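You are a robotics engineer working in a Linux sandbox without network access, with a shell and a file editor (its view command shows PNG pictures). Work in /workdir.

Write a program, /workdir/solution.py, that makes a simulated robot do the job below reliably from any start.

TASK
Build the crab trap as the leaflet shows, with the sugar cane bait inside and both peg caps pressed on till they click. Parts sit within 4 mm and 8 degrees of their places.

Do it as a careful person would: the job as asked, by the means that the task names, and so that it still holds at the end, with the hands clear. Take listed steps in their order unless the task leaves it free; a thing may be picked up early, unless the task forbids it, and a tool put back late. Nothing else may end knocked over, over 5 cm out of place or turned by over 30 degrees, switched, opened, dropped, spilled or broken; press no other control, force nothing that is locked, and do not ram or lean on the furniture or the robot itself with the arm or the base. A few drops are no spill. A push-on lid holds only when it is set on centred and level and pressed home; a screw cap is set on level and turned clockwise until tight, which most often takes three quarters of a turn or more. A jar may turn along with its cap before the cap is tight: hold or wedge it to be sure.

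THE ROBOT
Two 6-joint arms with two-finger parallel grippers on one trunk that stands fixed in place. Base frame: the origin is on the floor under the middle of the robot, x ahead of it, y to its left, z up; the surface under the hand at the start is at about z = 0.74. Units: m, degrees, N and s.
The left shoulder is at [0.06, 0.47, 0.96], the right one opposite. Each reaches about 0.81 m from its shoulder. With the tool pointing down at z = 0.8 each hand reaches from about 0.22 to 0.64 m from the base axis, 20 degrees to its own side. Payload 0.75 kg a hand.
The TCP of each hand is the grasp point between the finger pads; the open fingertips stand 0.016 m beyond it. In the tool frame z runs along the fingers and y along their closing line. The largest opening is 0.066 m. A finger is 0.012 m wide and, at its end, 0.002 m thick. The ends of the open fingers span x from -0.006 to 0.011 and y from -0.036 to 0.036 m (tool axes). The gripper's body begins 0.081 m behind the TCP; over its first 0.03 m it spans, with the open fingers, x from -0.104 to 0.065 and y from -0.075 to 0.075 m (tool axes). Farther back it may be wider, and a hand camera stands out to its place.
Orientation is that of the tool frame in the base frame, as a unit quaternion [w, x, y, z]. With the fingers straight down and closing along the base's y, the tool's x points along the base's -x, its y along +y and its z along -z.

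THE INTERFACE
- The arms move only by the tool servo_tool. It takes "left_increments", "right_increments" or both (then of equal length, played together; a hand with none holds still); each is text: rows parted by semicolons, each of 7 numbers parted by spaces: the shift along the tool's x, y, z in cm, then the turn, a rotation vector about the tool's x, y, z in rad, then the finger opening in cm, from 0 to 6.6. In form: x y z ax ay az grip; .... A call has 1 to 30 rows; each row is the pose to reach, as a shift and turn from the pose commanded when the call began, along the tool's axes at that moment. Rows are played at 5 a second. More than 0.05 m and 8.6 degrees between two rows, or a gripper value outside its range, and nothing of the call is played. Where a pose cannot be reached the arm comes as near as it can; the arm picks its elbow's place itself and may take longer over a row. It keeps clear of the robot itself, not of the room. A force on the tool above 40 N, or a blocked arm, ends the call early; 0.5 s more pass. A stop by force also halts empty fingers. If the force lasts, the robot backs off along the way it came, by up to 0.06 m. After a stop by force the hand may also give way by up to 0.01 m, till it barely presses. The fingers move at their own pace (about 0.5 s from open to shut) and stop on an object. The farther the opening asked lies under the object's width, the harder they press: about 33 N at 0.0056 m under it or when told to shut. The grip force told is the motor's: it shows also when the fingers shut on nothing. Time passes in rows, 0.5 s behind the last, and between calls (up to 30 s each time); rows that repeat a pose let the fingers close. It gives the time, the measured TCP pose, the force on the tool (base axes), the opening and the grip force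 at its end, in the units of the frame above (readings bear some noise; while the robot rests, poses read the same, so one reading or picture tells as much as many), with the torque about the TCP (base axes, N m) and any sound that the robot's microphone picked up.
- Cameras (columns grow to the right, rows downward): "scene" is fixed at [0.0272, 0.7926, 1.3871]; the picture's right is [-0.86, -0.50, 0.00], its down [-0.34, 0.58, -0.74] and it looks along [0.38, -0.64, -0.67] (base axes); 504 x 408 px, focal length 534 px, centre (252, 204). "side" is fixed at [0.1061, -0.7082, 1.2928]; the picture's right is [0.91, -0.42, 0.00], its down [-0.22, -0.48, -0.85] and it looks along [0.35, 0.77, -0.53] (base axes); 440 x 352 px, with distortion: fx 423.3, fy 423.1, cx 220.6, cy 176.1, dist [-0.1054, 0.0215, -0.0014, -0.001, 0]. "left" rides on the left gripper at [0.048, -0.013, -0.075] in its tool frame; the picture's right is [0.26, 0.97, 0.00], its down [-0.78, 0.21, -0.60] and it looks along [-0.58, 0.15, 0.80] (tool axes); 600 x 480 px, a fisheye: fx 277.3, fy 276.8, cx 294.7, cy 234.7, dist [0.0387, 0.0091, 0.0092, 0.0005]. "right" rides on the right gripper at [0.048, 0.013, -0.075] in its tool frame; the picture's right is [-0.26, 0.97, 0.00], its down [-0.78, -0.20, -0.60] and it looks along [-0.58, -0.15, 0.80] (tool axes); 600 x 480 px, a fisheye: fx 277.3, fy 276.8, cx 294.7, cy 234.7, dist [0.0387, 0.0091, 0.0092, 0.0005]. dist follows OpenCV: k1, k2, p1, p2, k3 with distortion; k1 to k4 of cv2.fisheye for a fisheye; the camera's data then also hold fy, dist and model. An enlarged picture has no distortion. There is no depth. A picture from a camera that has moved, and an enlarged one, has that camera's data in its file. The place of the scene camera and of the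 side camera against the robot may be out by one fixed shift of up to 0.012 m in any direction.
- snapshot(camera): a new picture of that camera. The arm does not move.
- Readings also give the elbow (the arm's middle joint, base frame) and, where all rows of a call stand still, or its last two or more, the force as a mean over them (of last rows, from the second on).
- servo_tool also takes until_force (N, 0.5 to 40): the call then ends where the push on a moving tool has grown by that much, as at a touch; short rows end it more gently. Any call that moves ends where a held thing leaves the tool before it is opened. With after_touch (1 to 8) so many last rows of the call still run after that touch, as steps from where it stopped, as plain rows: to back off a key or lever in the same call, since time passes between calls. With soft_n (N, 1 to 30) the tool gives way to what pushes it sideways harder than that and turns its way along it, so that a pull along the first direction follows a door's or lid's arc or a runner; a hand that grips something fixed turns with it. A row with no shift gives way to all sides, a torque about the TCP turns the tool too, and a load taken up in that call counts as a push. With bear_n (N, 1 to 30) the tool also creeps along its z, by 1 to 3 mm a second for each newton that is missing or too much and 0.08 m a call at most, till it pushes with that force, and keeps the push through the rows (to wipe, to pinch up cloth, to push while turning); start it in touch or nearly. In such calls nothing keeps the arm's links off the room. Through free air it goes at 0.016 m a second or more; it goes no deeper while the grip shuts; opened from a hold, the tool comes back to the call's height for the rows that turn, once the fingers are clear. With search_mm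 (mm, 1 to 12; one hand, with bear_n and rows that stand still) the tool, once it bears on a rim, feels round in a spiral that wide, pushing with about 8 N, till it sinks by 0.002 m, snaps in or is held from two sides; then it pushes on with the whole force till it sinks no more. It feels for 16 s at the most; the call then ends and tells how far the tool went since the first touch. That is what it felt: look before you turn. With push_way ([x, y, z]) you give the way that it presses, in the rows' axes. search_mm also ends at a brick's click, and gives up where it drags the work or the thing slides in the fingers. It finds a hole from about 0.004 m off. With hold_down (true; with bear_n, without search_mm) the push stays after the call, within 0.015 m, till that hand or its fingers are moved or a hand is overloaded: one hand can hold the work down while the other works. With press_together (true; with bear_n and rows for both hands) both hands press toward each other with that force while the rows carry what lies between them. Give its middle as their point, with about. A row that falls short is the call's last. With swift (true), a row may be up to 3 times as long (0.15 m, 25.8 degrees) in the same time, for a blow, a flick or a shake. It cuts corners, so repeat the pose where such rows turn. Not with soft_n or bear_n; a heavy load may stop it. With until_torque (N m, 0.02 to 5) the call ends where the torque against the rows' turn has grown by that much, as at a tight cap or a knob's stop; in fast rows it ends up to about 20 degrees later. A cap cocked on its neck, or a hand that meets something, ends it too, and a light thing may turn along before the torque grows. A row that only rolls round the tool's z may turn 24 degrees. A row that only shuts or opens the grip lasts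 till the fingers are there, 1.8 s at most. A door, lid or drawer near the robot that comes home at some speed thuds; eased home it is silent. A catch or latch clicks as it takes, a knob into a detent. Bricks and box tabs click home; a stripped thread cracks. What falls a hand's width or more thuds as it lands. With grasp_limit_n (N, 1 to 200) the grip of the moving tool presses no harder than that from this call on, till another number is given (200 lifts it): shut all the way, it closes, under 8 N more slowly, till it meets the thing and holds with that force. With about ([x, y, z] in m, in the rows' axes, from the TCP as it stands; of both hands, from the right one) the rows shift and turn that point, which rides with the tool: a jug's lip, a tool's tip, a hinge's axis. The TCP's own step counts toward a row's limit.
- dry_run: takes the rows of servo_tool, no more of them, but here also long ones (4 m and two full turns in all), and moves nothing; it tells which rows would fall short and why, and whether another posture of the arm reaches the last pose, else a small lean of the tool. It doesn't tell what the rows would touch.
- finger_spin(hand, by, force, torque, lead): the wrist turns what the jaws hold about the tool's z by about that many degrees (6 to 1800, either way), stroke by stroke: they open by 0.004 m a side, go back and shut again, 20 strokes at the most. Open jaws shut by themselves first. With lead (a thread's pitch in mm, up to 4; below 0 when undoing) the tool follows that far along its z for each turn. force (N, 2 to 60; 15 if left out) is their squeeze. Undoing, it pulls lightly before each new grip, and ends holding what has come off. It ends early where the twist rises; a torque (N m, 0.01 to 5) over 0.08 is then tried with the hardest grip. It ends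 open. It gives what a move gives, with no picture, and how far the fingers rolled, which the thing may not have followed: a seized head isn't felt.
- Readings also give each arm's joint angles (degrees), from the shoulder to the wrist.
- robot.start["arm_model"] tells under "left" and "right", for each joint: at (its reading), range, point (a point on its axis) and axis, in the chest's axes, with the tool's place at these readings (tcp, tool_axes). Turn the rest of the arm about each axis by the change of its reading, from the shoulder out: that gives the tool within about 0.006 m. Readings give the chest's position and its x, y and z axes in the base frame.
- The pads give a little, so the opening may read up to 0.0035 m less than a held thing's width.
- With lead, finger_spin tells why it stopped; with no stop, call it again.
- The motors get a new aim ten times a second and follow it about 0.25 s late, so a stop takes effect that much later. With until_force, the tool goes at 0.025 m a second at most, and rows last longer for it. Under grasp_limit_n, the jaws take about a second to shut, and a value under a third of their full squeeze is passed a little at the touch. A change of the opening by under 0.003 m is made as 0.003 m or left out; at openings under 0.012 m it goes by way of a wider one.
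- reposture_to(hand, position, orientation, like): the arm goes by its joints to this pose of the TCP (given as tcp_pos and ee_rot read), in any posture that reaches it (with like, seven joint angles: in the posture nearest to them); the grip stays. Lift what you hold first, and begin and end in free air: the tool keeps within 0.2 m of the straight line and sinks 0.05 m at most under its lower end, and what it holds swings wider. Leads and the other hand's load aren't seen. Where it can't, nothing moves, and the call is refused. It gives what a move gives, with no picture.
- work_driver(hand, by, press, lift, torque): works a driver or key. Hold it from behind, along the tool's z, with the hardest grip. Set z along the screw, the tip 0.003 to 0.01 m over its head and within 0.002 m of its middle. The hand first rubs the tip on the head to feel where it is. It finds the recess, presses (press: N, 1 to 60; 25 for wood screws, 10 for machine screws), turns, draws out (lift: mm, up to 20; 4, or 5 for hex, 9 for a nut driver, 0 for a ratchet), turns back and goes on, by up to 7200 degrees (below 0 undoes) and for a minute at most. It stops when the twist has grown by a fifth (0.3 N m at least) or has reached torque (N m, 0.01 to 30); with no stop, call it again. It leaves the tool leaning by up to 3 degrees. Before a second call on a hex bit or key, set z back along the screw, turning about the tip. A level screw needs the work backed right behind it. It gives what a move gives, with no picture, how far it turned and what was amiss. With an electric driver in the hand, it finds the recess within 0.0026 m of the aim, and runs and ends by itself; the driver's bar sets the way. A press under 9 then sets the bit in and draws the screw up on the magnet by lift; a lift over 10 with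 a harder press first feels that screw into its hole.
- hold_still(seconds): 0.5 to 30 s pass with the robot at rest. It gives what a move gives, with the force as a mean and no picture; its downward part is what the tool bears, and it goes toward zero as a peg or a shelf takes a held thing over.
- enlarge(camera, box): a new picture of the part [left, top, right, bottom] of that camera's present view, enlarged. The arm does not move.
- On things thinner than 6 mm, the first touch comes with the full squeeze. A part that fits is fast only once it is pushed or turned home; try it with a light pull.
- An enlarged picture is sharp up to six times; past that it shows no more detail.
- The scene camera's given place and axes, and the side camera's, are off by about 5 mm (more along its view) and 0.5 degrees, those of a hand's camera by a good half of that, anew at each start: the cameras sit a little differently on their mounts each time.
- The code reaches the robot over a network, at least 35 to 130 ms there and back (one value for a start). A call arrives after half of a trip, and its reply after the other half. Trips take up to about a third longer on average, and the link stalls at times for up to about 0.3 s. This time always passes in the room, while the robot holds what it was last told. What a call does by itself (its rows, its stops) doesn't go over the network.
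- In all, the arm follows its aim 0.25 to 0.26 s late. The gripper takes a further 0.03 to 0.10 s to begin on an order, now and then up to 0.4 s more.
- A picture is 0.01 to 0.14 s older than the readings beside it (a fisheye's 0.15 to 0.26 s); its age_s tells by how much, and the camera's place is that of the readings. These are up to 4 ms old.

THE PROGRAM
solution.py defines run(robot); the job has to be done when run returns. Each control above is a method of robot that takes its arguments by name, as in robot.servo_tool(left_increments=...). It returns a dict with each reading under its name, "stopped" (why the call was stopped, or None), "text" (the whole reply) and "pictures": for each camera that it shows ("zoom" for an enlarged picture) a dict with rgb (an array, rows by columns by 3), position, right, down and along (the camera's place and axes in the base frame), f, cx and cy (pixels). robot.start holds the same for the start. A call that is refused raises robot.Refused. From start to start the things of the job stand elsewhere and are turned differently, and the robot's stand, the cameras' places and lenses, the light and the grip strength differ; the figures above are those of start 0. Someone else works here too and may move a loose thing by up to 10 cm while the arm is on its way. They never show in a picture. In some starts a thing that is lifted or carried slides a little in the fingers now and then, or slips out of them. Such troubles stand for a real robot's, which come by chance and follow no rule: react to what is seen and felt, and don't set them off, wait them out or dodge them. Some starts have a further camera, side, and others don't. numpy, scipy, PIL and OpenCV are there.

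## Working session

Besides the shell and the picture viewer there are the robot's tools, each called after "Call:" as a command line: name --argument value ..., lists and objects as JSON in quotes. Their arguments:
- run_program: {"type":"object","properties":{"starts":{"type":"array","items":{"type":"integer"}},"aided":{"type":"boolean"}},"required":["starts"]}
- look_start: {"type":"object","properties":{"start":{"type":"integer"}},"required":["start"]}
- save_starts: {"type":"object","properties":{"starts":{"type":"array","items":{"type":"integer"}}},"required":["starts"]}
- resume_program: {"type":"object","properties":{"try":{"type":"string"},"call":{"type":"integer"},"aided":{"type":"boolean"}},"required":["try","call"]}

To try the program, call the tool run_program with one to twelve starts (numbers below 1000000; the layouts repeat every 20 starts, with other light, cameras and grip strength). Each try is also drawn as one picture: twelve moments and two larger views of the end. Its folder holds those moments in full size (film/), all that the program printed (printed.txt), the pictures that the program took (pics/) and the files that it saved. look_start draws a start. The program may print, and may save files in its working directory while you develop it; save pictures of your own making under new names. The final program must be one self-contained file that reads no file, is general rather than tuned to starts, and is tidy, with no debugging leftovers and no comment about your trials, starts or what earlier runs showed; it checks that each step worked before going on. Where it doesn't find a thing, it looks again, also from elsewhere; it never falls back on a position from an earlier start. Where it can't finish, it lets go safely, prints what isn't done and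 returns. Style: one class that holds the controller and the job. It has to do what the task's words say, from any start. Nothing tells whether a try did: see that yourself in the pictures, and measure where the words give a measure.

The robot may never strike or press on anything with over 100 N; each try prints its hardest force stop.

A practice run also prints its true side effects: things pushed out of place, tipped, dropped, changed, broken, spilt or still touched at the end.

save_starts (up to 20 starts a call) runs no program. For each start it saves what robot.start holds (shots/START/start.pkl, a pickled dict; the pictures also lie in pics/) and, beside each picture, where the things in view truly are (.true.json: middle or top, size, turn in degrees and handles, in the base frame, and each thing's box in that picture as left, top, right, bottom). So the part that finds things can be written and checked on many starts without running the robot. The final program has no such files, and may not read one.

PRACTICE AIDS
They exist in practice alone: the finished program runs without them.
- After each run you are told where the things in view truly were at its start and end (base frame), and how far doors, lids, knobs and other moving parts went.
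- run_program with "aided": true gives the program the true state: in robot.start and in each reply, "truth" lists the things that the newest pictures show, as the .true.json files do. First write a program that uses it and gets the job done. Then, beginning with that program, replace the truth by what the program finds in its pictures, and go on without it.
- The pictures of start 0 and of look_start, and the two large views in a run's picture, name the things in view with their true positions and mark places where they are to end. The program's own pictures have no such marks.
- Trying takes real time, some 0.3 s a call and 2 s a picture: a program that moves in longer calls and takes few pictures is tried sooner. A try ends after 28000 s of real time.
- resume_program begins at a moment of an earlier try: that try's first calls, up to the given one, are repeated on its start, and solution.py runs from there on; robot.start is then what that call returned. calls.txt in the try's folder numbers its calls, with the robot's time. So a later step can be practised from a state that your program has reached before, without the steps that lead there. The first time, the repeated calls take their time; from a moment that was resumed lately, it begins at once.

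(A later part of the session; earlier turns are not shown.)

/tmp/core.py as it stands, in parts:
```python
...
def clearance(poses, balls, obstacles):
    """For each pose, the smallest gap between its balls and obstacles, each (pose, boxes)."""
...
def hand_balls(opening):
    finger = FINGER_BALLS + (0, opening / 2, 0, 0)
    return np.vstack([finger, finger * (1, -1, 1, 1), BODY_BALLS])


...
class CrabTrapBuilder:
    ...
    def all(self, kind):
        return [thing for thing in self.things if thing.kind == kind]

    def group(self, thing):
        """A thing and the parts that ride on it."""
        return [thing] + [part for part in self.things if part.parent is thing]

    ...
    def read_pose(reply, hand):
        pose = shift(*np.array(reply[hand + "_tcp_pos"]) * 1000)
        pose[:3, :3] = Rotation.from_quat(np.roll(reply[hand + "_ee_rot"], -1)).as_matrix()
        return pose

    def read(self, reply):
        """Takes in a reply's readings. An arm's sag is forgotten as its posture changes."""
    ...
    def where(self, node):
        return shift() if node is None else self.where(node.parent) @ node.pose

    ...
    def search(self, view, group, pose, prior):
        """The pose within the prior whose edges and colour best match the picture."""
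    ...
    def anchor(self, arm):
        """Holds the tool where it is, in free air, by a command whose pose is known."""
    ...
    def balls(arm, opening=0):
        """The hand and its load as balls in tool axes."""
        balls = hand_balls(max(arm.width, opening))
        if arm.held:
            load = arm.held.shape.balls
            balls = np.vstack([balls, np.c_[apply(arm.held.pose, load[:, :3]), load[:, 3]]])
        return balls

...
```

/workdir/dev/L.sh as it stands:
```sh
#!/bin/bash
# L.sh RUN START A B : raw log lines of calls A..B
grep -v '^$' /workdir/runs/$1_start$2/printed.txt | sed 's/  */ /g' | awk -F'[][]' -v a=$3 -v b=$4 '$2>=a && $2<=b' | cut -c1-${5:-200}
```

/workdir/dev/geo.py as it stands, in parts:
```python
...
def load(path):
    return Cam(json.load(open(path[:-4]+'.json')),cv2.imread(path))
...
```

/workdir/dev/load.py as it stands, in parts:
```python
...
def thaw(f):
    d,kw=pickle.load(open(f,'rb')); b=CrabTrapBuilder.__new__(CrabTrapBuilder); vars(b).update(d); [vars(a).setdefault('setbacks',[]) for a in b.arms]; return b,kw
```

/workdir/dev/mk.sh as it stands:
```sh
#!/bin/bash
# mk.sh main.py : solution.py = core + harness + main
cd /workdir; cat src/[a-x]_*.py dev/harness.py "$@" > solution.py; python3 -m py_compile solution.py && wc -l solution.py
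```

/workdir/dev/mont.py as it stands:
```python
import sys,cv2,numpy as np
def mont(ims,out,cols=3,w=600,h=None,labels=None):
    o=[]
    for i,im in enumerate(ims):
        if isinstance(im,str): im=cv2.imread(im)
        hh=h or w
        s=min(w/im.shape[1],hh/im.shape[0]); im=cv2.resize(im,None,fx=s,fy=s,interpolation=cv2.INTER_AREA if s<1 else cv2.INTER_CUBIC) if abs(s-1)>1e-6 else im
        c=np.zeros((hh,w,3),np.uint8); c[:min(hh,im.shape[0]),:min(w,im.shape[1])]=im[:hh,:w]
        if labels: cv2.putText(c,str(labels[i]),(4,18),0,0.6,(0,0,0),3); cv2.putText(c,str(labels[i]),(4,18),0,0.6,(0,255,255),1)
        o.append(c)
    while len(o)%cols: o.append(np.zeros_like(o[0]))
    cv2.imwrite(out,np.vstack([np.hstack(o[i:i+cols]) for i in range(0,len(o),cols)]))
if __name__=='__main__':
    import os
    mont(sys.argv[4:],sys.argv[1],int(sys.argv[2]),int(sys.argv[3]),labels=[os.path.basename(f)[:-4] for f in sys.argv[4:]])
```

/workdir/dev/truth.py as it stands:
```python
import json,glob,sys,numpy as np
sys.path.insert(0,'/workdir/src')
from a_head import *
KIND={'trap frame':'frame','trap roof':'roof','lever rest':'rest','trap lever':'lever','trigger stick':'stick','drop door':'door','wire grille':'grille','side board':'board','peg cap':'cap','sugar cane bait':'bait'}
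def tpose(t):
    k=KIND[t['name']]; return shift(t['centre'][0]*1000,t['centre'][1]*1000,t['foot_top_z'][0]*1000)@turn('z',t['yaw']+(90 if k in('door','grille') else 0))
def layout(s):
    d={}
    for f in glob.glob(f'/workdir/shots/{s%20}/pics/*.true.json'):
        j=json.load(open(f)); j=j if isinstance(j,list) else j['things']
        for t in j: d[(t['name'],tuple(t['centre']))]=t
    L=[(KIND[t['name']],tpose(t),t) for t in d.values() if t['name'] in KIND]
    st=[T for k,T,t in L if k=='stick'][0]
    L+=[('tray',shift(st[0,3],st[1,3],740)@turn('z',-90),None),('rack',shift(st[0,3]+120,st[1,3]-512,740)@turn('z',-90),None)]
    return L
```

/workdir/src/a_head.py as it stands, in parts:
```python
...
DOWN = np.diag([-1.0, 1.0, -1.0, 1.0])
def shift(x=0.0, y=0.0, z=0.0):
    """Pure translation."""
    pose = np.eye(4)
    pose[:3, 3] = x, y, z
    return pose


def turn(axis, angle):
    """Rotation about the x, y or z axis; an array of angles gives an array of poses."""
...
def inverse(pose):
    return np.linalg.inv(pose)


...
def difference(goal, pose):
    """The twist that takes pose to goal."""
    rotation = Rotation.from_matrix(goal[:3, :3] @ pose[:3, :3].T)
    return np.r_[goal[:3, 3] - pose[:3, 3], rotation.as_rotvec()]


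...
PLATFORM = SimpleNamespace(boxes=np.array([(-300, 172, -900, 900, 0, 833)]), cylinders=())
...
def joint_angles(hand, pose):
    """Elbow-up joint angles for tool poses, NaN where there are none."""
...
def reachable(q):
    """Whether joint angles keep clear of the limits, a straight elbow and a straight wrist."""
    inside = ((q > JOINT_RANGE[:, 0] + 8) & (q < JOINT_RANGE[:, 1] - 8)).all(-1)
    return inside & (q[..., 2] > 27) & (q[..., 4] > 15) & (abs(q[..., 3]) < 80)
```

View /tmp/m.png

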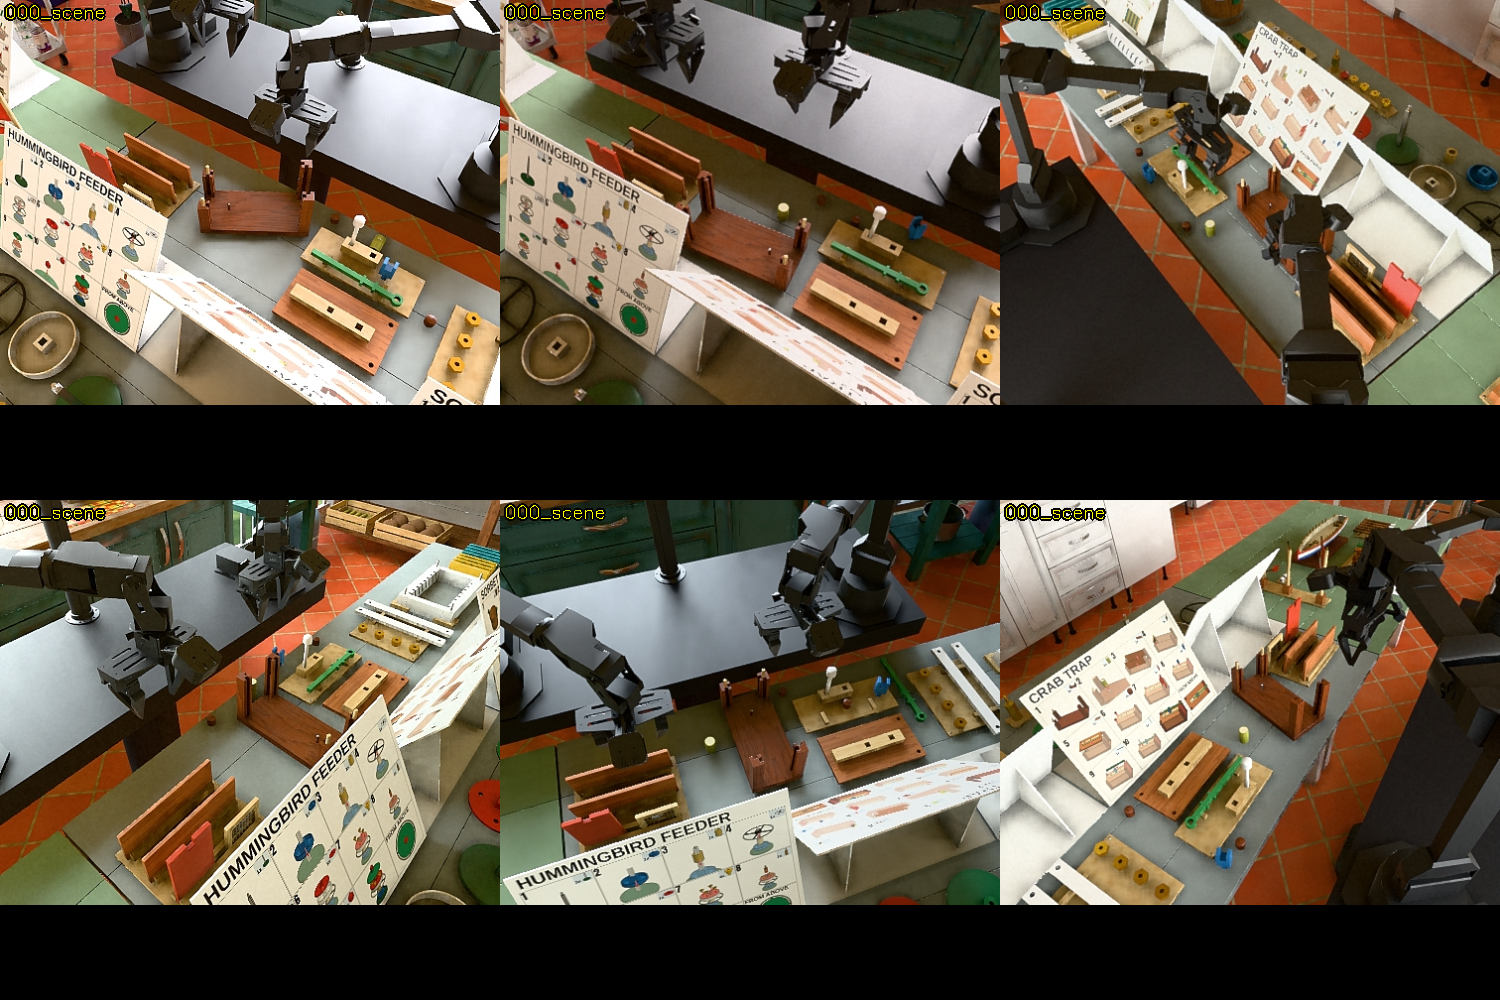

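```bash
cd /workdir; dev/L.sh 024 75 175 228 | grep -v ' rub' | cut -c1-220; echo; dev/L.sh 024 64 24 48; dev/L.sh 024 64 48 100 | grep -v ' rub'
```

```text
[175] LOOK l trap 817 0.75/0.8/0 frame 629 0.75/0.8/1 
[175] WAY grille right 18 grip [20 -2 72] [-0.26 0.27 -0.93]
[178] LOOK r trap 152 0.63/1.0/5 frame 88 0.49/1.0/2!! 
[180] LOOK r trap 65 0.68/1.0/0 frame 37 0.59/1.0/0 
[182] took [0.5 2.1 0.5 -0.7 0.3 0.1]
[184] ! servo_tool stopped in row 4 (right hand): the force on the tool passed its limit at 40 N (the readings are from after the stop); the commanded pose is now the measured one
[184] TROUBLE the right arm was stopped: stopped in row 4 (right hand): the force on the tool passed its limit at 40 N (the readings are from after the stop); the commanded pose is now the measured on
[184] TROUBLE the right arm was stopped: stopped in row 4 (right hand): the force on the tool passed its limit at 40 N (the readings are from after the stop); the commanded pose is now the measured on
[189] REVIEW grille [-5.3 -0.7 8 0 0 0] 0.89
[189] LOOK r grille 92 0.62/0.5/3 (w 92 0.62/2) <grille 0.89/115 0.89/115> 
[189] ROUTE 1 [385.5 -69.7] -88.94
[189] WAY grille right 21 grip [20 -2 72] [-0.26 0.27 -0.93]
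[191] LOOK r trap 149 0.67/1.0/4 frame 84 0.54/1.0/1 
[193] LOOK r trap 65 0.68/1.0/0 frame 38 0.62/1.0/0 
[194] took [-0.6 1.4 1.1 -0.4 0 -0.3]
[198] LOOK r trap 508 0.76/0.6/3 frame 227 0.70/0.7/3 grille 99 0.41/0.8/6!! (w 109 0.78/14) | slid [4.9 16 -14.2] err [-0.5 -0.8 -1]
[198] off [-0.4 -8.7 106.6 -14.3 -1.2 -0.3]
[209] LOOK r trap 466 0.76/0.7/1 frame 200 0.73/0.7/1 grille 111 0.78/1.0/1 | slid [4.8 16.2 -14.2] err [0.3 -0.3 -1.1]
[209] off [-1.1 -0.9 92.6 -0.1 0.2 0.1]
[211] LOOK r trap 462 0.77/0.8/0 frame 192 0.74/0.8/1 grille 111 0.79/1.0/0 | slid [4.8 16.2 -14.2] err [-0.4 -0.6 -0.8]
[211] off [-1.5 -0.6 87.3 -0.1 0.4 -0.2]
[219] LOOK r trap 462 0.76/0.8/6 frame 195 0.73/0.8/5 grille 111 0.77/1.0/0 | slid [4.8 16.3 -14] err [-0.5 -0.6 -3.2]
[219] off [-0.2 0.7 71.7 0.1 0.1 -0.1]
[224] LOOK r trap 355 0.68/0.4/2 frame 123 0.60/0.2/2 roof 31 0.29/1.0/0!! grille 110 0.66/1.0/0 (w 114 0.67/2) | slid [4.8 16.2 -14.1] err [-0.3 -0.9 -1.1]
[224] off [-0.4 -0.7 2.6 0 0.2 0.2]
[228] LOOK r trap 643 0.75/0.4/2 frame 271 0.73/0.5/3 
[228] PLACED grille [True, True] [0 0.3 0 0 -0.1 0.1] err [-1.5 -0.4 0.5] 329s
[228] WAY roof left 2 grip [1 0 29] [0.26 0 -0.97]

[24] LOOK r 
[24] LOOK r <frame 0.77/195> <rack 0.95/384 0.94/384> <board 1.02/112 0.93/109> <board 0.86/100 0.86/103> <door 0.96/66 0.95/66> <grille 0.81/68 0.79/67> 
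[24] SURVEY missing []
[24] FOUND roof [-12 -4 0] -1 tilt 0/0 | lever [-11 -3 0] -1 tilt 0/0 | stick [-11 -2 -1] 0 tilt 0/0 | bait [-13 0 0] 0 tilt 0/0 | rest [-9 -1 0] -1 tilt 0/0 | cap [-13 -1 0] 0 tilt 0/0 | cap [-11 -1 
[24] WAY bait left 2 grip [2 -2 38] [0 0 -1]
[27] LOOK l frame 621 0.63/0.8/20 grille 26 0.37/0.0/0!! <bait 1.00/51 1.00/51> 
[29] LOOK l frame 303 0.71/0.5/10 
[30] took [-0.8 0.4 -0.1 0 -0.1 4]
[33] LOOK l frame 533 0.66/0.9/6 (w 539 0.66/4) board 38 0.20/0.8/1!! bait 39 0.71/0.7/1 | slid [0.3 0.4 -0.1] err [-0.5 0 0.5]
[33] off [-0.9 0.5 44.5 -0.3 0.2 0.1]
[35] LOOK l frame 518 0.68/0.9/1 (w 519 0.68/0) board 30 0.18/0.9/0!! bait 39 0.81/0.6/1 | slid [0.3 0.2 0] err [-0.8 0 0.1]
[35] off [-0.7 -0.3 32.9 0.2 0.2 0]
[39] rub 1.7 [1.6 0] at [3.3 1.9 0.2] F [-10 11 1]
[40] rub 0.4 [-1.6 0.6] at [-1.8 -0.3 0.3] F [-6 6 1]
[41] rub -0.9 [1.4 -1.2] at [0.1 -0.8 0.3] F [-5 6 1]
[42] rub -2.2 [-1 1.8] at [-0.3 2.5 -3.9] F [-6 7 1]
[43] rub -3.5 [0.4 -2.1] at [1.7 -1.1 -4.4] F [8 -9 -3]
[44] rub -4.8 [0.4 2.3] at [1.7 2.6 -6.5] F [14 -15 -3]
[45] LOOK l frame 547 0.67/0.9/9 (w 544 0.67/6) rack 100 0.50/1.0/7!! bait 39 0.75/0.5/0 | slid [0.4 0.1 0.1] err [0.1 1 -1.5]
[45] off [0.8 1.6 16.5 0.5 -0.3 -0.1]
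[48] LOOK l frame 517 0.70/0.9/7 bait 39 0.77/0.6/0 | slid [0.4 0 -0.1] err [-0.8 -0.4 0]
[48] off [-0.9 0.2 6 -0.1 0.6 -0.2]
[48] LOOK l frame 517 0.70/0.9/7 bait 39 0.77/0.6/0 | slid [0.4 0 -0.1] err [-0.8 -0.4 0]
[48] off [-0.9 0.2 6 -0.1 0.6 -0.2]
[68] LOOK l frame 529 0.71/0.9/2 bait 39 0.80/0.6/0 | slid [0.5 -0.1 -0.1] err [0.2 -0.7 0.3]
[68] off [-2.9 0.7 5.7 0 0.7 0.1]
[88] LOOK l frame 520 0.71/0.9/0 rack 66 0.47/1.0/0!! bait 39 0.78/0.6/0 | slid [0.6 -0.1 -0.3] err [-0.4 -0.1 -0.1]
[88] off [-2.4 0 6.1 -0.3 0.6 0.1]
[88] TROUBLE the bait does not go home
[93] REVIEW frame [0.3 0.2 0 0 0 3.1] 0.90
[93] LOOK r frame 514 0.61/0.9/22 (w 538 0.63/13) board 22 0.17/0.9/0!! <frame 0.90/480 0.90/480> 
[96] TROUBLE the left arm was stopped: row 2 (row 2: joint 6 at its end (1 is at the shoulder); short by 0.005 m and 3.0 degrees)
```

```bash
cd /workdir; dev/L.sh 024 64 49 66 | head -12;  dev/L.sh 024 64 96 143 | grep -v ' rub'; python3 - <<'E'
import pickle,numpy as np
np.set_printoptions(suppress=True,precision=1,linewidth=200)
C=pickle.load(open('runs/024_start64/calls.pkl','rb'))
for i in range(44,50):
    n,kw,o=C[i]; print(i+1,n,np.array(o.get('left_tcp_pos',[0]))*1000,o.get('left_force'),o.get('left_joint angles'))
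C=pickle.load(open('runs/024_start75/calls.pkl','rb'))
for i in list(range(179,187))+list(range(192,197)):
    n,kw,o=C[i]; print(i+1,n,np.array(o.get('right_tcp_pos',[0]))*1000,o.get('right_force'),o.get('right_width'),o.get('right_grip_force'))
E
python3 dev/mont.py /tmp/m.png 2 700 runs/024_start64/look_0048.jpg runs/024_start75/look_0180.jpg
```

```text
[49] rub -0.3 [1.6 0] at [0.2 0.8 1.1] F [-10 12 2]
[50] rub -1.6 [-1.6 0.6] at [-2 -0.4 1] F [-6 6 4]
[51] rub -2.5 [1.4 -1.2] at [-1.5 -0.2 1.1] F [1 -1 9]
[52] rub -2.4 [-1 1.8] at [-1.6 0.3 0.9] F [-2 2 6]
[53] rub -2.6 [0.4 -2.1] at [-2.3 -1.2 1.2] F [5 -4 9]
[54] rub -2.3 [0.4 2.3] at [-1.1 1.6 0.9] F [-5 5 2]
[55] rub -2.6 [-1.2 -2.1] at [-2.6 -0.2 1] F [6 -6 8]
[56] rub -2.5 [2 1.7] at [-0.1 1.5 1.4] F [-9 11 3]
[57] rub -2.1 [-2.6 -0.9] at [-3.3 -0.5 1.2] F [-10 11 5]
[58] rub -2.3 [2.9 0] at [-1.2 0.3 1.4] F [3 -4 6]
[59] rub -2.1 [-2.8 1] at [-2.2 0.8 0.9] F [-10 12 5]
[60] rub -2.6 [2.4 -2] at [-2.1 -0.4 1.5] F [5 -7 8]
[96] TROUBLE the left arm was stopped: row 2 (row 2: joint 6 at its end (1 is at the shoulder); short by 0.005 m and 3.0 degrees)
[102] LOOK r frame 603 0.67/0.8/7 (w 602 0.67/6) <frame 0.86/620 0.86/602> 
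[105] TROUBLE the left arm was stopped: row 2 (row 2: joint 6 at its end (1 is at the shoulder); short by 0.005 m and 3.0 degrees)
[106] TROUBLE the left arm was stopped: row 2 (row 2: joint 6 at its end (1 is at the shoulder); short by 0.005 m and 3.0 degrees)
[109] LOOK l frame 365 0.72/0.7/5 bait 39 0.57/0.5/1 (w 39 0.76/0) | slid [1.5 0.2 -3.1] err [0.5 1.2 -0.8]
[109] off [0.6 0.5 28.8 -1.9 -2 0]
[112] LOOK l frame 289 0.75/0.7/3 bait 37 0.72/0.6/0 | slid [1.8 -0.1 -3.7] err [0.4 1.8 -1.3]
[112] off [-0.4 -0.2 1.3 -0.3 -0.5 -0.1]
[115] WAY bait left 1 grip [0 -3 38] [0 0 -1]
[117] LOOK l frame 526 0.72/0.9/1 <bait 1.01/51 1.01/51> 
[119] LOOK l frame 312 0.72/0.9/3 
[120] took [1.4 0.5 -0.2 0.1 0.2 0]
[123] LOOK l frame 647 0.71/0.8/2 bait 39 0.73/0.8/4 | slid [0.2 0.8 -0.8] err [0.4 0.3 1]
[123] off [0.7 1.3 43 0.3 -0.8 0.1]
[125] LOOK l frame 649 0.71/0.8/2 bait 39 0.75/0.8/1 | slid [0.4 0.8 -1.3] err [0.3 0.2 0.8]
[125] off [-0.6 0.5 31.2 0.2 -0.5 0.2]
[137] LOOK l frame 601 0.74/0.9/4 bait 40 0.76/0.8/1 | slid [0.7 0.6 -2.1] err [0.8 1.5 1.1]
[137] off [1.2 -0.2 12.9 0 -1.1 0]
[139] LOOK l frame 531 0.72/0.9/2 bait 40 0.77/0.8/0 | slid [0.9 0.4 -2.7] err [0.7 0.5 0.1]
[139] off [1.1 -0.1 0.9 0 -0.6 -0.2]
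[143] LOOK l trap 797 0.71/0.8/0 frame 749 0.72/0.8/1 
[143] PLACED bait [True, True] [1.3 0.3 0.2 -0.1 0.1 0] err [0.2 -0.2 0.9] 218s
[143] ROUTE 15 [321.3 18.7] 4.81
45 snapshot [0] None None
46 servo_tool [444.3  43.3 799.3] [0.1, -0.3, 10.2] [47.7, 59.1, 0.0, 43.2, 0.9, 79.6, 10.9]
47 servo_tool [444.2  43.1 799.1] [2.8, -1.4, 10.2] [47.7, 59.4, 0.0, 42.6, 1.0, 80.1, 10.8]
48 snapshot [0] None None
49 servo_tool [443.7  43.7 799.3] [-10.5, 12.1, 1.5] [47.7, 59.9, 0.0, 41.7, 1.0, 81.2, 10.9]
50 servo_tool [444.9  41.9 799.1] [-5.5, 5.9, 4.1] [47.7, 60.0, 0.0, 41.5, 1.0, 80.8, 10.9]
180 snapshot [0] None None None
181 servo_tool [611.2 -98.2 822.2] [-0.1, 0.0, 3.4] 0.026 0.1
182 servo_tool [608.7 -97.6 822. ] [5.6, 3.2, 5.2] 0.0092 32.4
183 servo_tool [ 600.4 -100.   829.9] [-2.6, -0.4, -20.7] 0.0073 33.6
184 servo_tool [ 600.5 -106.2  849.1] [1.4, 1.5, 2.3] 0.0 25.9
185 servo_tool [ 599.1 -106.6  844.1] [-9.9, -6.3, 1.5] 0.012 0.0
186 servo_tool [ 599.1 -106.1  897.1] [-15.9, -8.9, -1.8] 0.012 0.1
187 reposture_to [ 599.1 -106.   897.2] [-11.8, -7.9, -0.5] 0.012 0.0
193 snapshot [0] None None None
194 servo_tool [608.7 -96.6 822.8] [-2.1, -1.4, 6.2] 0.0095 33.2
195 servo_tool [596.9 -86.2 839.9] [-13.4, -4.4, -20.6] 0.007 33.0
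196 servo_tool [432.9  12.9 950.6] [8.4, 11.8, 0.7] 0.0067 32.7
197 servo_tool [359.4  48.3 949.4] [8.6, 17.4, 1.6] 0.0067 33.0
```

View /tmp/m.png

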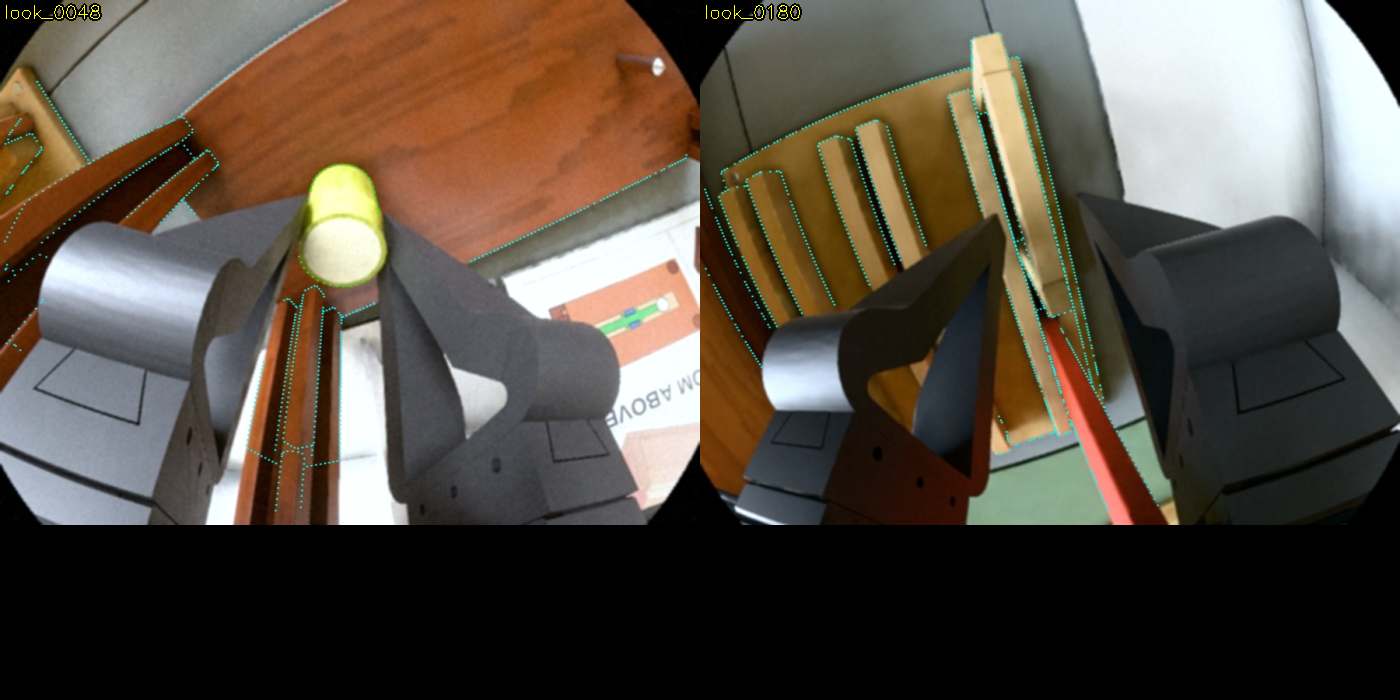

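```bash
cd /workdir; python3 - <<'E'
import pickle,numpy as np
np.set_printoptions(suppress=True,precision=1,linewidth=200)
def show(run,a,b,h):
    C=pickle.load(open(f'runs/{run}/calls.pkl','rb'))
    for i in range(a-1,b):
        n,kw,o=C[i]
        if n!='snapshot': print(i+1,n,o['time'],np.array(o.get(h+'_tcp_pos',[0]))*1000,o.get(h+'_force'),o.get(h+'_width'),o.get('heard'),'|',' '.join('%.2f'%float(x) for x in str(kw.get(h+'_increments','0')).split(';')[-1].split()))
        else:
            for t in o['truth']:
                if t['name'] in('peg cap','trap frame'): print('    ',t['name'],np.array(t['centre'])*1000,t['tilt'],t.get('foot_top_z'))
show('024_start69',279,290,'left'); print(); show('024_start73',283,291,'left'); print(); show('024_start69',247,256,'right')
E
grep -c pop runs/02[0-4]*/printed.txt | grep -v ':0'
```

```text
     trap frame [342.  43. 806.] 0 [0.74, 0.872]
     peg cap [442. -25. 857.] 1 [0.847, 0.868]
     peg cap [364. -77. 851.] 0 [0.841, 0.861]
280 servo_tool 389.9 [444.4 -19.9 858.8] [-2.1, 3.2, 3.9] 0.0187 None | -0.16 0.01 0.61 -0.01 -0.02 -0.00 0.00
281 servo_tool 390.6 [444.6 -20.  858.9] [0.0, 0.3, 1.3] 0.0187 None | -0.28 0.06 -0.68 -0.00 -0.01 0.01 0.00
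282 servo_tool 391.6 [444.2 -19.5 858.7] [-4.3, 4.3, 7.6] 0.0187 None | 0.97 -0.23 1.55 0.00 0.04 -0.00 0.00
283 servo_tool 392.6 [444.1 -19.5 858.3] [-0.9, 1.5, 11.3] 0.0187 None | 0.70 -0.10 0.95 0.00 0.03 -0.00 0.00
284 servo_tool 393.5 [444.3 -19.3 858.1] [-3.1, 3.6, 15.0] 0.0187 snap | 0.69 -0.09 0.95 0.00 0.03 -0.00 0.00
285 servo_tool 394.5 [444.2 -19.6 858.1] [3.4, -3.6, 6.5] 0.0187 None | -1.92 0.26 -2.97 -0.01 -0.08 0.00 0.00
     trap frame [342.  43. 806.] 0 [0.74, 0.872]
     peg cap [443. -25. 852.] 1 [0.841, 0.862]
     peg cap [364. -77. 851.] 0 [0.841, 0.861]
287 servo_tool 395.6 [443.8 -19.6 860. ] [-7.1, 9.2, -0.7] 0.0185 pop | -0.50 0.02 -0.97 -0.00 -0.02 -0.00 0.00
288 servo_tool 397.9 [445.  -20.7 860.5] [5.4, -5.4, 1.0] 0.0326 None | -0.00 -0.00 0.00 0.00 -0.00 -0.00 3.30
289 servo_tool 400.4 [445.  -20.4 919.5] [-9.6, 13.2, -1.8] 0.0326 None | -1.46 -0.20 -5.39 -0.00 0.01 0.00 3.30
     trap frame [342.  43. 806.] 0 [0.74, 0.872]
     peg cap [443. -25. 852.] 0 [0.842, 0.862]
     peg cap [364. -77. 851.] 0 [0.841, 0.861]

     trap frame [332.  -3. 806.] 0 [0.74, 0.872]
     peg cap [229. 126. 750.] 0 [0.74, 0.76]
     peg cap [223. -58. 860.] 1 [0.85, 0.87]
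284 servo_tool 429.4 [224.8 -58.9 859. ] [1.1, -4.6, 6.3] 0.0198 None | 0.33 0.17 0.92 -0.01 -0.00 0.00 0.00
285 servo_tool 430.4 [224.9 -59.  858.9] [0.0, -3.1, 8.4] 0.0198 None | 0.31 0.25 0.71 -0.00 0.02 0.00 0.00
286 servo_tool 431.4 [224.5 -57.2 855.9] [-1.7, 2.2, 9.3] 0.0187 None | 0.32 0.15 0.79 -0.00 0.02 -0.00 0.00
287 servo_tool 432.4 [224.6 -57.1 855.8] [-1.7, 1.9, 14.7] 0.0187 None | 0.32 0.15 0.79 -0.00 0.02 -0.00 0.00
288 servo_tool 433.4 [224.6 -57.1 855.8] [-3.6, 5.4, 18.8] 0.0187 None | 0.31 0.15 0.79 -0.00 0.02 -0.00 0.00
289 servo_tool 434.4 [224.6 -57.1 855.8] [-3.1, 3.4, 25.1] 0.0187 None | 0.31 0.14 0.79 -0.00 0.02 -0.00 0.00
290 servo_tool 435.4 [224.7 -57.  855.7] [-1.9, 0.4, 30.0] 0.0187 snap | 0.31 0.14 0.79 -0.00 0.02 -0.00 0.00
291 servo_tool 440.8 [223.4 172.5 877.1] [-0.9, 1.6, 3.8] 0.0187 None | 19.34 7.36 4.93 -0.06 -0.09 2.02 0.00

247 servo_tool 348.6 [363.5 -76.2 864.5] [-3.6, -3.4, 6.9] 0.0191 None | 0.30 -0.10 0.83 -0.01 0.00 0.00 0.00
248 servo_tool 349.3 [363.5 -76.2 864.5] [-2.6, -2.5, 6.1] 0.0191 None | -0.05 -0.06 0.01 -0.00 -0.00 0.00 0.00
249 servo_tool 350.3 [363.6 -76.1 864.4] [1.6, 1.4, 8.5] 0.0191 None | 0.41 0.20 0.18 0.00 0.01 -0.00 0.00
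250 servo_tool 351.3 [363.4 -76.8 863.3] [1.2, -0.7, 11.8] 0.0191 snap | 0.50 -0.01 0.54 0.00 0.02 0.00 0.00
251 servo_tool 352.2 [363.3 -76.7 863.4] [-1.1, -2.4, 1.3] 0.0191 None | -0.97 0.01 -1.11 -0.00 -0.04 -0.00 0.00
     trap frame [342.  43. 806.] 0 [0.74, 0.872]
     peg cap [273. 418. 750.] 0 [0.74, 0.76]
     peg cap [364. -77. 851.] 0 [0.841, 0.861]
253 servo_tool 353.6 [363.4 -76.7 863.4] [3.0, 2.9, 0.5] 0.0191 None | -0.34 0.00 -0.49 -0.00 -0.01 0.00 0.00
254 servo_tool 354.9 [363.1 -76.4 863.5] [0.5, 0.0, -2.3] 0.0332 None | 0.00 0.00 0.00 -0.00 -0.00 -0.00 3.30
255 servo_tool 357.5 [363.2 -77.8 923.1] [1.2, 0.0, -4.7] 0.0332 None | -2.09 0.23 -6.54 -0.00 -0.02 -0.00 3.30
     trap frame [342.  43. 806.] 0 [0.74, 0.872]
     peg cap [273. 418. 750.] 0 [0.74, 0.76]
     peg cap [364. -77. 851.] 0 [0.841, 0.861]
runs/024_start69/printed.txt:1
```

```bash
cd /workdir; cat > /tmp/g.py <<'E'
import sys; sys.path.insert(0,'/workdir/dev')
from load import *
P=[(shift(),PLATFORM.boxes)]
for s in (63,64,73):
    C=pickle.load(open(f'/workdir/runs/024_start{s}/calls.pkl','rb'))
    for f in sorted(glob.glob(f'/workdir/runs/024_start{s}/trouble_*.pkl')):
        n=int(f[-8:-4]); name,kw,o=C[n-1]; why=[o[k] for k in o if 'out of reach' in k]
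        if not why or 'body' not in str(why): continue
        b,_=thaw(f); a=b.arms[0]; read=b.read_pose(o,'left'); balls=hand_balls(o['left_width']*1000)
        def who(p):
            g=[clearance(p[None],bb[None],P)[0] for bb in balls]; i=int(np.argmin(g)); return '%.1f %s'%(g[i],balls[i].astype(int))
        print(s,n,str(why)[-42:-18],'w%.0f'%(o['left_width']*1000),'read',who(read),'| est',who(b.where(a.tool)),'| d',(b.where(a.tool)-read)[:3,3],'tcp',read[:3,3],'z',read[:3,2],'x',read[:3,0])
E
python3 /tmp/g.py | cut -c1-250; cat dev/m9.py | head -40
```

```text
63 374  body; short by 0.003 m  w30 read 14.7 [  9  28 -30  10] | est 18.2 [  9  28 -30  10] | d [ 3.35 -3.69  0.39] tcp [216.8 526.  807.9] z [-0.21  0.06 -0.98] x [-0.16 -0.99 -0.03]
63 380  body; short by 0.008 m  w30 read 17.3 [ -9 -28 -30  10] | est 21.2 [ -9 -28 -30  10] | d [ 3.7  -2.86  0.25] tcp [220.4 522.  805.6] z [-0.21  0.06 -0.98] x [0.17 0.99 0.03]
63 386 s body; short by 0.01 m  w30 read 17.1 [  9  28 -30  10] | est 21.2 [  9  28 -30  10] | d [ 3.83 -3.31  0.3 ] tcp [221.2 527.7 796.7] z [-0.22  0.06 -0.97] x [-0.17 -0.99 -0.02]
63 392  body; short by 0.007 m  w30 read 18.2 [ -9 -28 -30  10] | est 22.3 [ -9 -28 -30  10] | d [ 3.84 -2.51  0.32] tcp [221.7 522.6 803.5] z [-0.21  0.06 -0.97] x [0.17 0.99 0.02]
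63 398  body; short by 0.005 m  w30 read 18.3 [  9  28 -30  10] | est 22.7 [  9  28 -30  10] | d [ 4.14 -2.9   0.34] tcp [222.5 528.3 794.2] z [-0.21  0.06 -0.98] x [-0.17 -0.99 -0.03]
63 404  body; short by 0.006 m  w30 read 18.8 [ -9 -28 -30  10] | est 22.7 [ -9 -28 -30  10] | d [ 3.59 -2.99  0.27] tcp [222.4 521.7 803.1] z [-0.22  0.06 -0.97] x [0.16 0.99 0.02]
63 410  body; short by 0.009 m  w30 read 16.6 [  9  28 -30  10] | est 21.2 [  9  28 -30  10] | d [ 4.43 -3.34  0.2 ] tcp [220.5 526.5 798.8] z [-0.22  0.06 -0.97] x [-0.15 -0.99 -0.02]
63 416  body; short by 0.007 m  w30 read 18.0 [ -9 -28 -30  10] | est 22.4 [ -9 -28 -30  10] | d [ 4.14 -2.8   0.35] tcp [221.1 521.3 804.2] z [-0.22  0.06 -0.97] x [0.16 0.99 0.03]
64 543  body; short by 0.006 m  w46 read 10.5 [  7 -31 -12   8] | est 16.8 [  9 -35 -30  10] | d [ 8.62 -1.21 -1.84] tcp [214.9 404.3 811.7] z [-0.21  0.08 -0.97] x [-0.69  0.69  0.21]
64 549  body; short by 0.006 m  w46 read 9.5 [ -4  31 -12   8] | est 16.4 [ -4  31 -12   8] | d [ 8.42 -0.7  -1.08] tcp [211.7 407.5 820.3] z [-0.21  0.08 -0.97] x [ 0.69 -0.7  -0.21]
64 555  body; short by 0.006 m  w46 read 10.3 [  7 -31 -12   8] | est 16.1 [  9 -35 -30  10] | d [ 8.75 -1.4  -1.65] tcp [214.9 403.6 810.5] z [-0.21  0.08 -0.98] x [-0.69  0.7   0.2 ]
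64 561  body; short by 0.007 m  w46 read 8.9 [ -4  31 -12   8] | est 15.7 [ -4  31 -12   8] | d [ 8.47 -0.9  -1.11] tcp [210.9 408.4 821. ] z [-0.21  0.09 -0.97] x [ 0.69 -0.69 -0.21]
64 567  body; short by 0.009 m  w46 read 11.1 [  9 -35 -30  10] | est 16.5 [  9 -35 -30  10] | d [ 8.75 -1.29 -1.7 ] tcp [216.  403.4 807.3] z [-0.21  0.08 -0.97] x [-0.69  0.69  0.2 ]
64 573  body; short by 0.006 m  w46 read 9.2 [ -4  31 -12   8] | est 16.2 [ -4  31 -12   8] | d [ 8.56 -0.97 -1.16] tcp [211.1 407.9 820.5] z [-0.21  0.08 -0.97] x [ 0.69 -0.69 -0.21]
64 579  body; short by 0.004 m  w46 read 10.9 [  7 -31 -12   8] | est 16.4 [  9 -35 -30  10] | d [ 8.77 -1.37 -1.81] tcp [215.3 403.3 809.5] z [-0.21  0.08 -0.97] x [-0.69  0.69  0.21]
64 585  body; short by 0.008 m  w46 read 10.9 [ -4  31 -12   8] | est 17.2 [ -9  35 -30  10] | d [ 8.29 -1.33 -1.66] tcp [212.5 406.4 814.4] z [-0.27  0.14 -0.95] x [ 0.67 -0.69 -0.29]
73 26  body; short by 0.006 m  w42 read 17.1 [ 17  37 -50  11] | est 18.1 [ 17 -37 -50  11] | d [ 2.16 -1.87  1.35] tcp [215.3 408.7 793. ] z [ 0.  0. -1.] x [-1.  0.  0.]
73 32  body; short by 0.005 m  w42 read 18.1 [-17 -37 -50  11] | est 19.6 [-17 -37 -50  11] | d [-0.41 -1.2   1.02] tcp [212.6 408.7 785.6] z [-0.25 -0.05 -0.97] x [ 0.94  0.23 -0.26]
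def main(b):
    import re
    arm=b.arms[0]; b.anchor(arm)
    def rows(poses): return "; ".join(" ".join(f"{v:.5f}" for v in np.r_[difference(st,shift())*(.1,.1,.1,1,1,1),3.9]) for st in inverse(arm.command)@np.array(poses))
    out=[]
    for tilt in (0,-20,20):
      for spin in (0,-45,-90,-135,45,90,180):
        for x in (195,215,235,255,275):
            R=turn('z',spin)@DOWN@turn('y',tilt)
            P=[shift(300,171,960)@R,shift(x,171,960)@R]+[shift(x,171,z)@R for z in range(940,739,-10)]
            if not reachable(joint_angles('left',np.array(P[1:2]))).all(): continue
            o=b.robot.dry_run(left_increments=rows(P))
            out.append((tilt,spin,x,o['text']))
            if len(out)<4: print(tilt,spin,x,o['text'][:900])
    pickle.dump(out,open('probe.pkl','wb'))
```

```bash
cd /workdir; sed -i "s/'| est',who(b.where(a.tool)).*/'| cmd',who(a.command),(a.command-read)[:3,3],a.slide,o['left_force'])/" /tmp/g.py; python3 /tmp/g.py | cut -c1-250; python3 - <<'E'
import pickle,glob
f=glob.glob('/workdir/runs/023*/probe.pkl')[0]
P=pickle.load(open(f,'rb')); print(len(P)); print(P[0][:3],P[0][3][:1500])
C=pickle.load(open('/workdir/runs/024_start73/calls.pkl','rb')); print(C[25][1]); print(C[25][2]['text'][:700])
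E
```

```text
63 374  body; short by 0.003 m  w30 read 14.7 [  9  28 -30  10] | cmd 18.9 [  9  28 -30  10] [4.55 1.55 1.09] [ 0.31  1.   -0.81  1.   -1.   -1.  ] [1.3, 1.0, 3.0]
63 380  body; short by 0.008 m  w30 read 17.3 [ -9 -28 -30  10] | cmd 20.1 [ -9 -28 -30  10] [3.02 0.31 0.6 ] [-0.62  1.   -0.07  1.   -1.   -1.  ] [1.4, 1.7, 3.6]
63 386 s body; short by 0.01 m  w30 read 17.1 [  9  28 -30  10] | cmd 19.0 [  9  28 -30  10] [2.06 0.09 0.35] [-0.69  1.    0.29  1.   -1.   -1.  ] [1.7, 2.1, 3.8]
63 392  body; short by 0.007 m  w30 read 18.2 [ -9 -28 -30  10] | cmd 20.2 [ -9 -28 -30  10] [2.24 0.13 0.4 ] [-0.66  1.    0.24  1.   -1.   -1.  ] [0.8, 1.6, 3.4]
63 398  body; short by 0.005 m  w30 read 18.3 [  9  28 -30  10] | cmd 20.0 [  9  28 -30  10] [1.93 0.01 0.32] [-0.73  1.    0.35  1.   -1.   -1.  ] [1.3, 1.9, 4.0]
63 404  body; short by 0.006 m  w30 read 18.8 [ -9 -28 -30  10] | cmd 20.7 [ -9 -28 -30  10] [2.08 0.07 0.36] [-0.67  1.    0.31  1.   -1.   -1.  ] [1.3, 1.5, 2.8]
63 410  body; short by 0.009 m  w30 read 16.6 [  9  28 -30  10] | cmd 18.4 [  9  28 -30  10] [2.08 0.13 0.35] [-0.66  1.    0.29  1.   -1.   -1.  ] [1.4, 1.7, 3.2]
63 416  body; short by 0.007 m  w30 read 18.0 [ -9 -28 -30  10] | cmd 19.7 [ -9 -28 -30  10] [1.9  0.3  0.34] [-0.38  1.    0.35  1.   -1.   -1.  ] [0.3, 1.1, 2.9]
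64 543  body; short by 0.006 m  w46 read 10.5 [  7 -31 -12   8] | cmd 10.8 [  7 -31 -12   8] [ 0.4  -0.45 -0.01] [-0.28  1.    0.91 -0.09 -1.    0.46] [0.6, 0.2, 2.8]
64 549  body; short by 0.006 m  w46 read 9.5 [ -4  31 -12   8] | cmd 9.8 [ -4  31 -12   8] [ 0.33 -0.48 -0.06] [-0.43  1.    0.96  0.08 -1.   -0.52] [2.6, 0.6, 2.9]
64 555  body; short by 0.006 m  w46 read 10.3 [  7 -31 -12   8] | cmd 10.5 [  7 -31 -12   8] [ 0.32 -0.34 -0.04] [-0.27  1.    0.96  0.11 -1.    0.47] [1.9, 0.0, 3.1]
64 561  body; short by 0.007 m  w46 read 8.9 [ -4  31 -12   8] | cmd 9.2 [ -4  31 -12   8] [ 0.34 -0.44 -0.07] [-0.33  1.    0.96 -0.02 -1.   -0.73] [1.9, 1.3, 3.7]
64 567  body; short by 0.009 m  w46 read 11.1 [  9 -35 -30  10] | cmd 11.3 [  9 -35 -30  10] [ 0.35 -0.18 -0.03] [-0.04  1.    0.96  0.02 -1.   -0.78] [1.6, 1.0, 3.7]
64 573  body; short by 0.006 m  w46 read 9.2 [ -4  31 -12   8] | cmd 9.4 [ -4  31 -12   8] [ 0.28 -0.51 -0.07] [-0.63  1.    0.97  0.43 -1.   -0.46] [1.3, 0.6, 3.0]
64 579  body; short by 0.004 m  w46 read 10.9 [  7 -31 -12   8] | cmd 11.2 [  7 -31 -12   8] [ 0.31 -0.31 -0.04] [-0.26  1.    0.96  0.17 -1.   -0.2 ] [1.7, 0.5, 2.5]
64 585  body; short by 0.008 m  w46 read 10.9 [ -4  31 -12   8] | cmd 11.2 [ -4  31 -12   8] [ 0.44 -0.37 -0.01] [-0.55  1.    0.91  0.83 -1.   -0.86] [1.4, -0.4, 3.7]
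73 26  body; short by 0.006 m  w42 read 17.1 [ 17  37 -50  11] | cmd 16.8 [ 17 -37 -50  11] [ 0.08 -0.22 -0.11] [-0.34  1.    0.97  0.57 -1.    0.93] [0.9, -1.1, 3.5]
73 32  body; short by 0.005 m  w42 read 18.1 [-17 -37 -50  11] | cmd 18.4 [-17 -37 -50  11] [ 0.31 -1.    0.05] [-0.81  1.    0.75 -1.   -1.    1.  ] [1.2, 0.4, 4.1]
105
(0, 0, 195) left hand would fall short: row 17, 18, 19, 20, 21, 22, 23 (row 17: the arm would meet the robot's body; short by 0.009 m and 0.0 degrees; no clear posture reaches the last pose from here; it does with the tool turned by [0.0, 30.0, 0.0] degrees about the base axes)
{'left_increments': '0.01273 -0.01157 0.85503 -0.00017 0.00081 0.01538 4.20000; 0.02225 0.00529 1.77228 0.00032 -0.00141 0.02102 4.20000; 0.03485 0.01696 2.68804 0.00086 -0.00360 0.02688 4.20000; 0.04928 0.02592 3.60228 0.00144 -0.00577 0.03289 4.20000; 0.06479 0.03339 4.51504 0.00203 -0.00793 0.03900 4.20000; 0.07300 0.03948 5.17127 0.00250 -0.00946 0.04312 4.20000; 0.07262 0.04372 5.49733 0.00286 -0.01031 0.04434 4.20000'}
time: 57.6
left_tcp_pos: [0.2153, 0.4087, 0.793]
left_ee_rot: [0.0, 0.0, 1.0, 0.0]
left_force: [0.9, -1.1, 3.5]
left_ft_torque: [0.0, 0.07, 0.08]
left_width: 0.042
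left_grip_force: 0.0
left_joint angles: [21.5, -4.1, 0.0, 158.7, 0.1, 25.5, 21.3]
left_elbow: [0.095, 0.4561, 1.2631]
left hand out of reach, approached as far as the arm can: row 5 (row 5: the arm would meet the robot's body; short by 0.006 m and 0.0 degrees)
right_tcp_pos: [0.2913, -0.4731, 1.0773]
right_ee_rot: [-0.001, -0.019, 1.0, -0.013]
right_force: [3.7, 1.2, 2.2]
right_ft_torque: [-0.05, -0.06, -0.09]
right_width: 0.066
right_grip_force: 0.0
right_joint angles: [0.6, -24.1, 0.0, 110.5, -1.5, 93.6, -1.8]
right_elbow: [-0.0
```

```bash
cd /workdir; cat > dev/m10.py <<'E'
def main(b):
    arm=b.arms[0]; b.anchor(arm); rng=np.random.default_rng(1)
    def rows(poses,w): return "; ".join(" ".join(f"{v:.5f}" for v in np.r_[difference(st,shift())*(.1,.1,.1,1,1,1),w/10]) for st in inverse(arm.command)@np.array(poses))
    out=[]
    while len(out)<700:
        x,y=rng.uniform(195,260),rng.uniform(250,640); w=rng.choice((26,42,60))
        R=turn('y',rng.uniform(-5,30))@turn('x',rng.uniform(-15,15))@turn('z',rng.uniform(-180,180))@DOWN
        P=[shift(330,y,930)@R,shift(x,y,930)@R]+[shift(x,y,z)@R for z in range(890,749,-5)][:28]
        q=joint_angles('left',np.array(P))
        if not reachable(q[[0,-1]]).all() or np.abs(q[:,5]).max()>160: continue
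        o=b.robot.dry_run(left_increments=rows(P,w))
        out.append((P,w,o['text']))
    pickle.dump(out,open('probe.pkl','wb'))
E
dev/mk.sh dev/m10.py
```

```text
2262 solution.py
```

Call:
run_program --starts '[3]'

```text
start 3: the program ran to its end; ended at 34 s after 701 calls; force stops 0; side effects: none; picture: runs/025_start3/film.png
truly, at the start (base frame, m): trap frame middle [0.377, 0.099, 0.806], turned -81.0 degrees; sugar cane bait middle [0.275, 0.531, 0.76], turned 87.0 degrees; side board middle [0.338, -0.185, 0.785], turned -90.0 degrees; side board middle [0.4, -0.185, 0.785], turned -90.0 degrees; wire grille middle [0.462, -0.127, 0.785], turned 0.0 degrees; trap roof middle [0.44, 0.373, 0.753], turned -90.0 degrees; drop door middle [0.462, -0.243, 0.818], turned 0.0 degrees; lever rest middle [0.309, 0.278, 0.779], turned 69.0 degrees; trap lever middle [0.22, 0.514, 0.746], turned 86.0 degrees; trigger stick middle [0.28, 0.327, 0.807], turned -90.0 degrees; peg cap middle [0.422, 0.54, 0.75], turned -176.0 degrees; peg cap middle [0.233, 0.173, 0.75], turned 64.0 degrees; hummingbird feeder leaflet middle [0.621, -0.117, 0.873], turned 90.0 degrees; mainsail middle [0.516, -0.577, 0.851], turned 90.0 degrees
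truly, at the end (base frame, m): trap frame middle [0.377, 0.099, 0.806], turned -81.0 degrees; sugar cane bait middle [0.275, 0.531, 0.76], turned 87.0 degrees; side board middle [0.338, -0.185, 0.785], turned -90.0 degrees; side board middle [0.4, -0.185, 0.785], turned -90.0 degrees; wire grille middle [0.462, -0.127, 0.785], turned 0.0 degrees; trap roof middle [0.44, 0.373, 0.753], turned -90.0 degrees; drop door middle [0.462, -0.243, 0.818], turned 0.0 degrees; lever rest middle [0.309, 0.278, 0.779], turned 69.0 degrees; trap lever middle [0.22, 0.514, 0.746], turned 86.0 degrees; trigger stick middle [0.28, 0.327, 0.807], turned -90.0 degrees; peg cap middle [0.422, 0.54, 0.75], turned -176.0 degrees; peg cap middle [0.233, 0.173, 0.75], turned 64.0 degrees; hummingbird feeder leaflet middle [0.621, -0.117, 0.873], turned 90.0 degrees; mainsail middle [0.516, -0.577, 0.851], turned 90.0 degrees
```

```bash
cd /workdir; cat > dev/t_base.py <<'E'
import sys,re; sys.path.insert(0,'/workdir/dev')
from load import *
import matplotlib; matplotlib.use('Agg'); import matplotlib.pyplot as plt
D=[]
for P,w,t in pickle.load(open('/workdir/runs/025_start3/probe.pkl','rb')):
    m=re.search(r"row (\d+): the arm would meet the robot's body; short by ([\d.]+)",t)
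    if m and int(m.group(1))>2:
        r=int(m.group(1))-1; D.append((P[r],P[r-1],w,float(m.group(2)),True))
    elif not 'short' in t: D.append((P[-1],P[-1],w,0,False))
print(len(D),sum(d[4] for d in D))
pickle.dump(D,open('/tmp/D.pkl','wb'))
G=[(shift(),PLATFORM.boxes)]
fig,ax=plt.subplots(1,2,figsize=(14,6))
for bad,ok,w,s,hit in D:
    g=clearance(bad[None],hand_balls(w),G)[0]
    ax[0].plot(bad[1,3],g,'r.' if hit else 'g.')
    if hit: ax[1].plot(bad[2,3],g,'r.' if abs(bad[1,3]-470)<90 else 'b.')
plt.savefig('/tmp/m.png',dpi=80)
E
python3 dev/t_base.py
```

```text
Traceback (most recent call last):
  File "/workdir/dev/t_base.py", line 3, in <module>
    import matplotlib; matplotlib.use('Agg'); import matplotlib.pyplot as plt
    ^^^^^^^^^^^^^^^^^
ModuleNotFoundError: No module named 'matplotlib'
```

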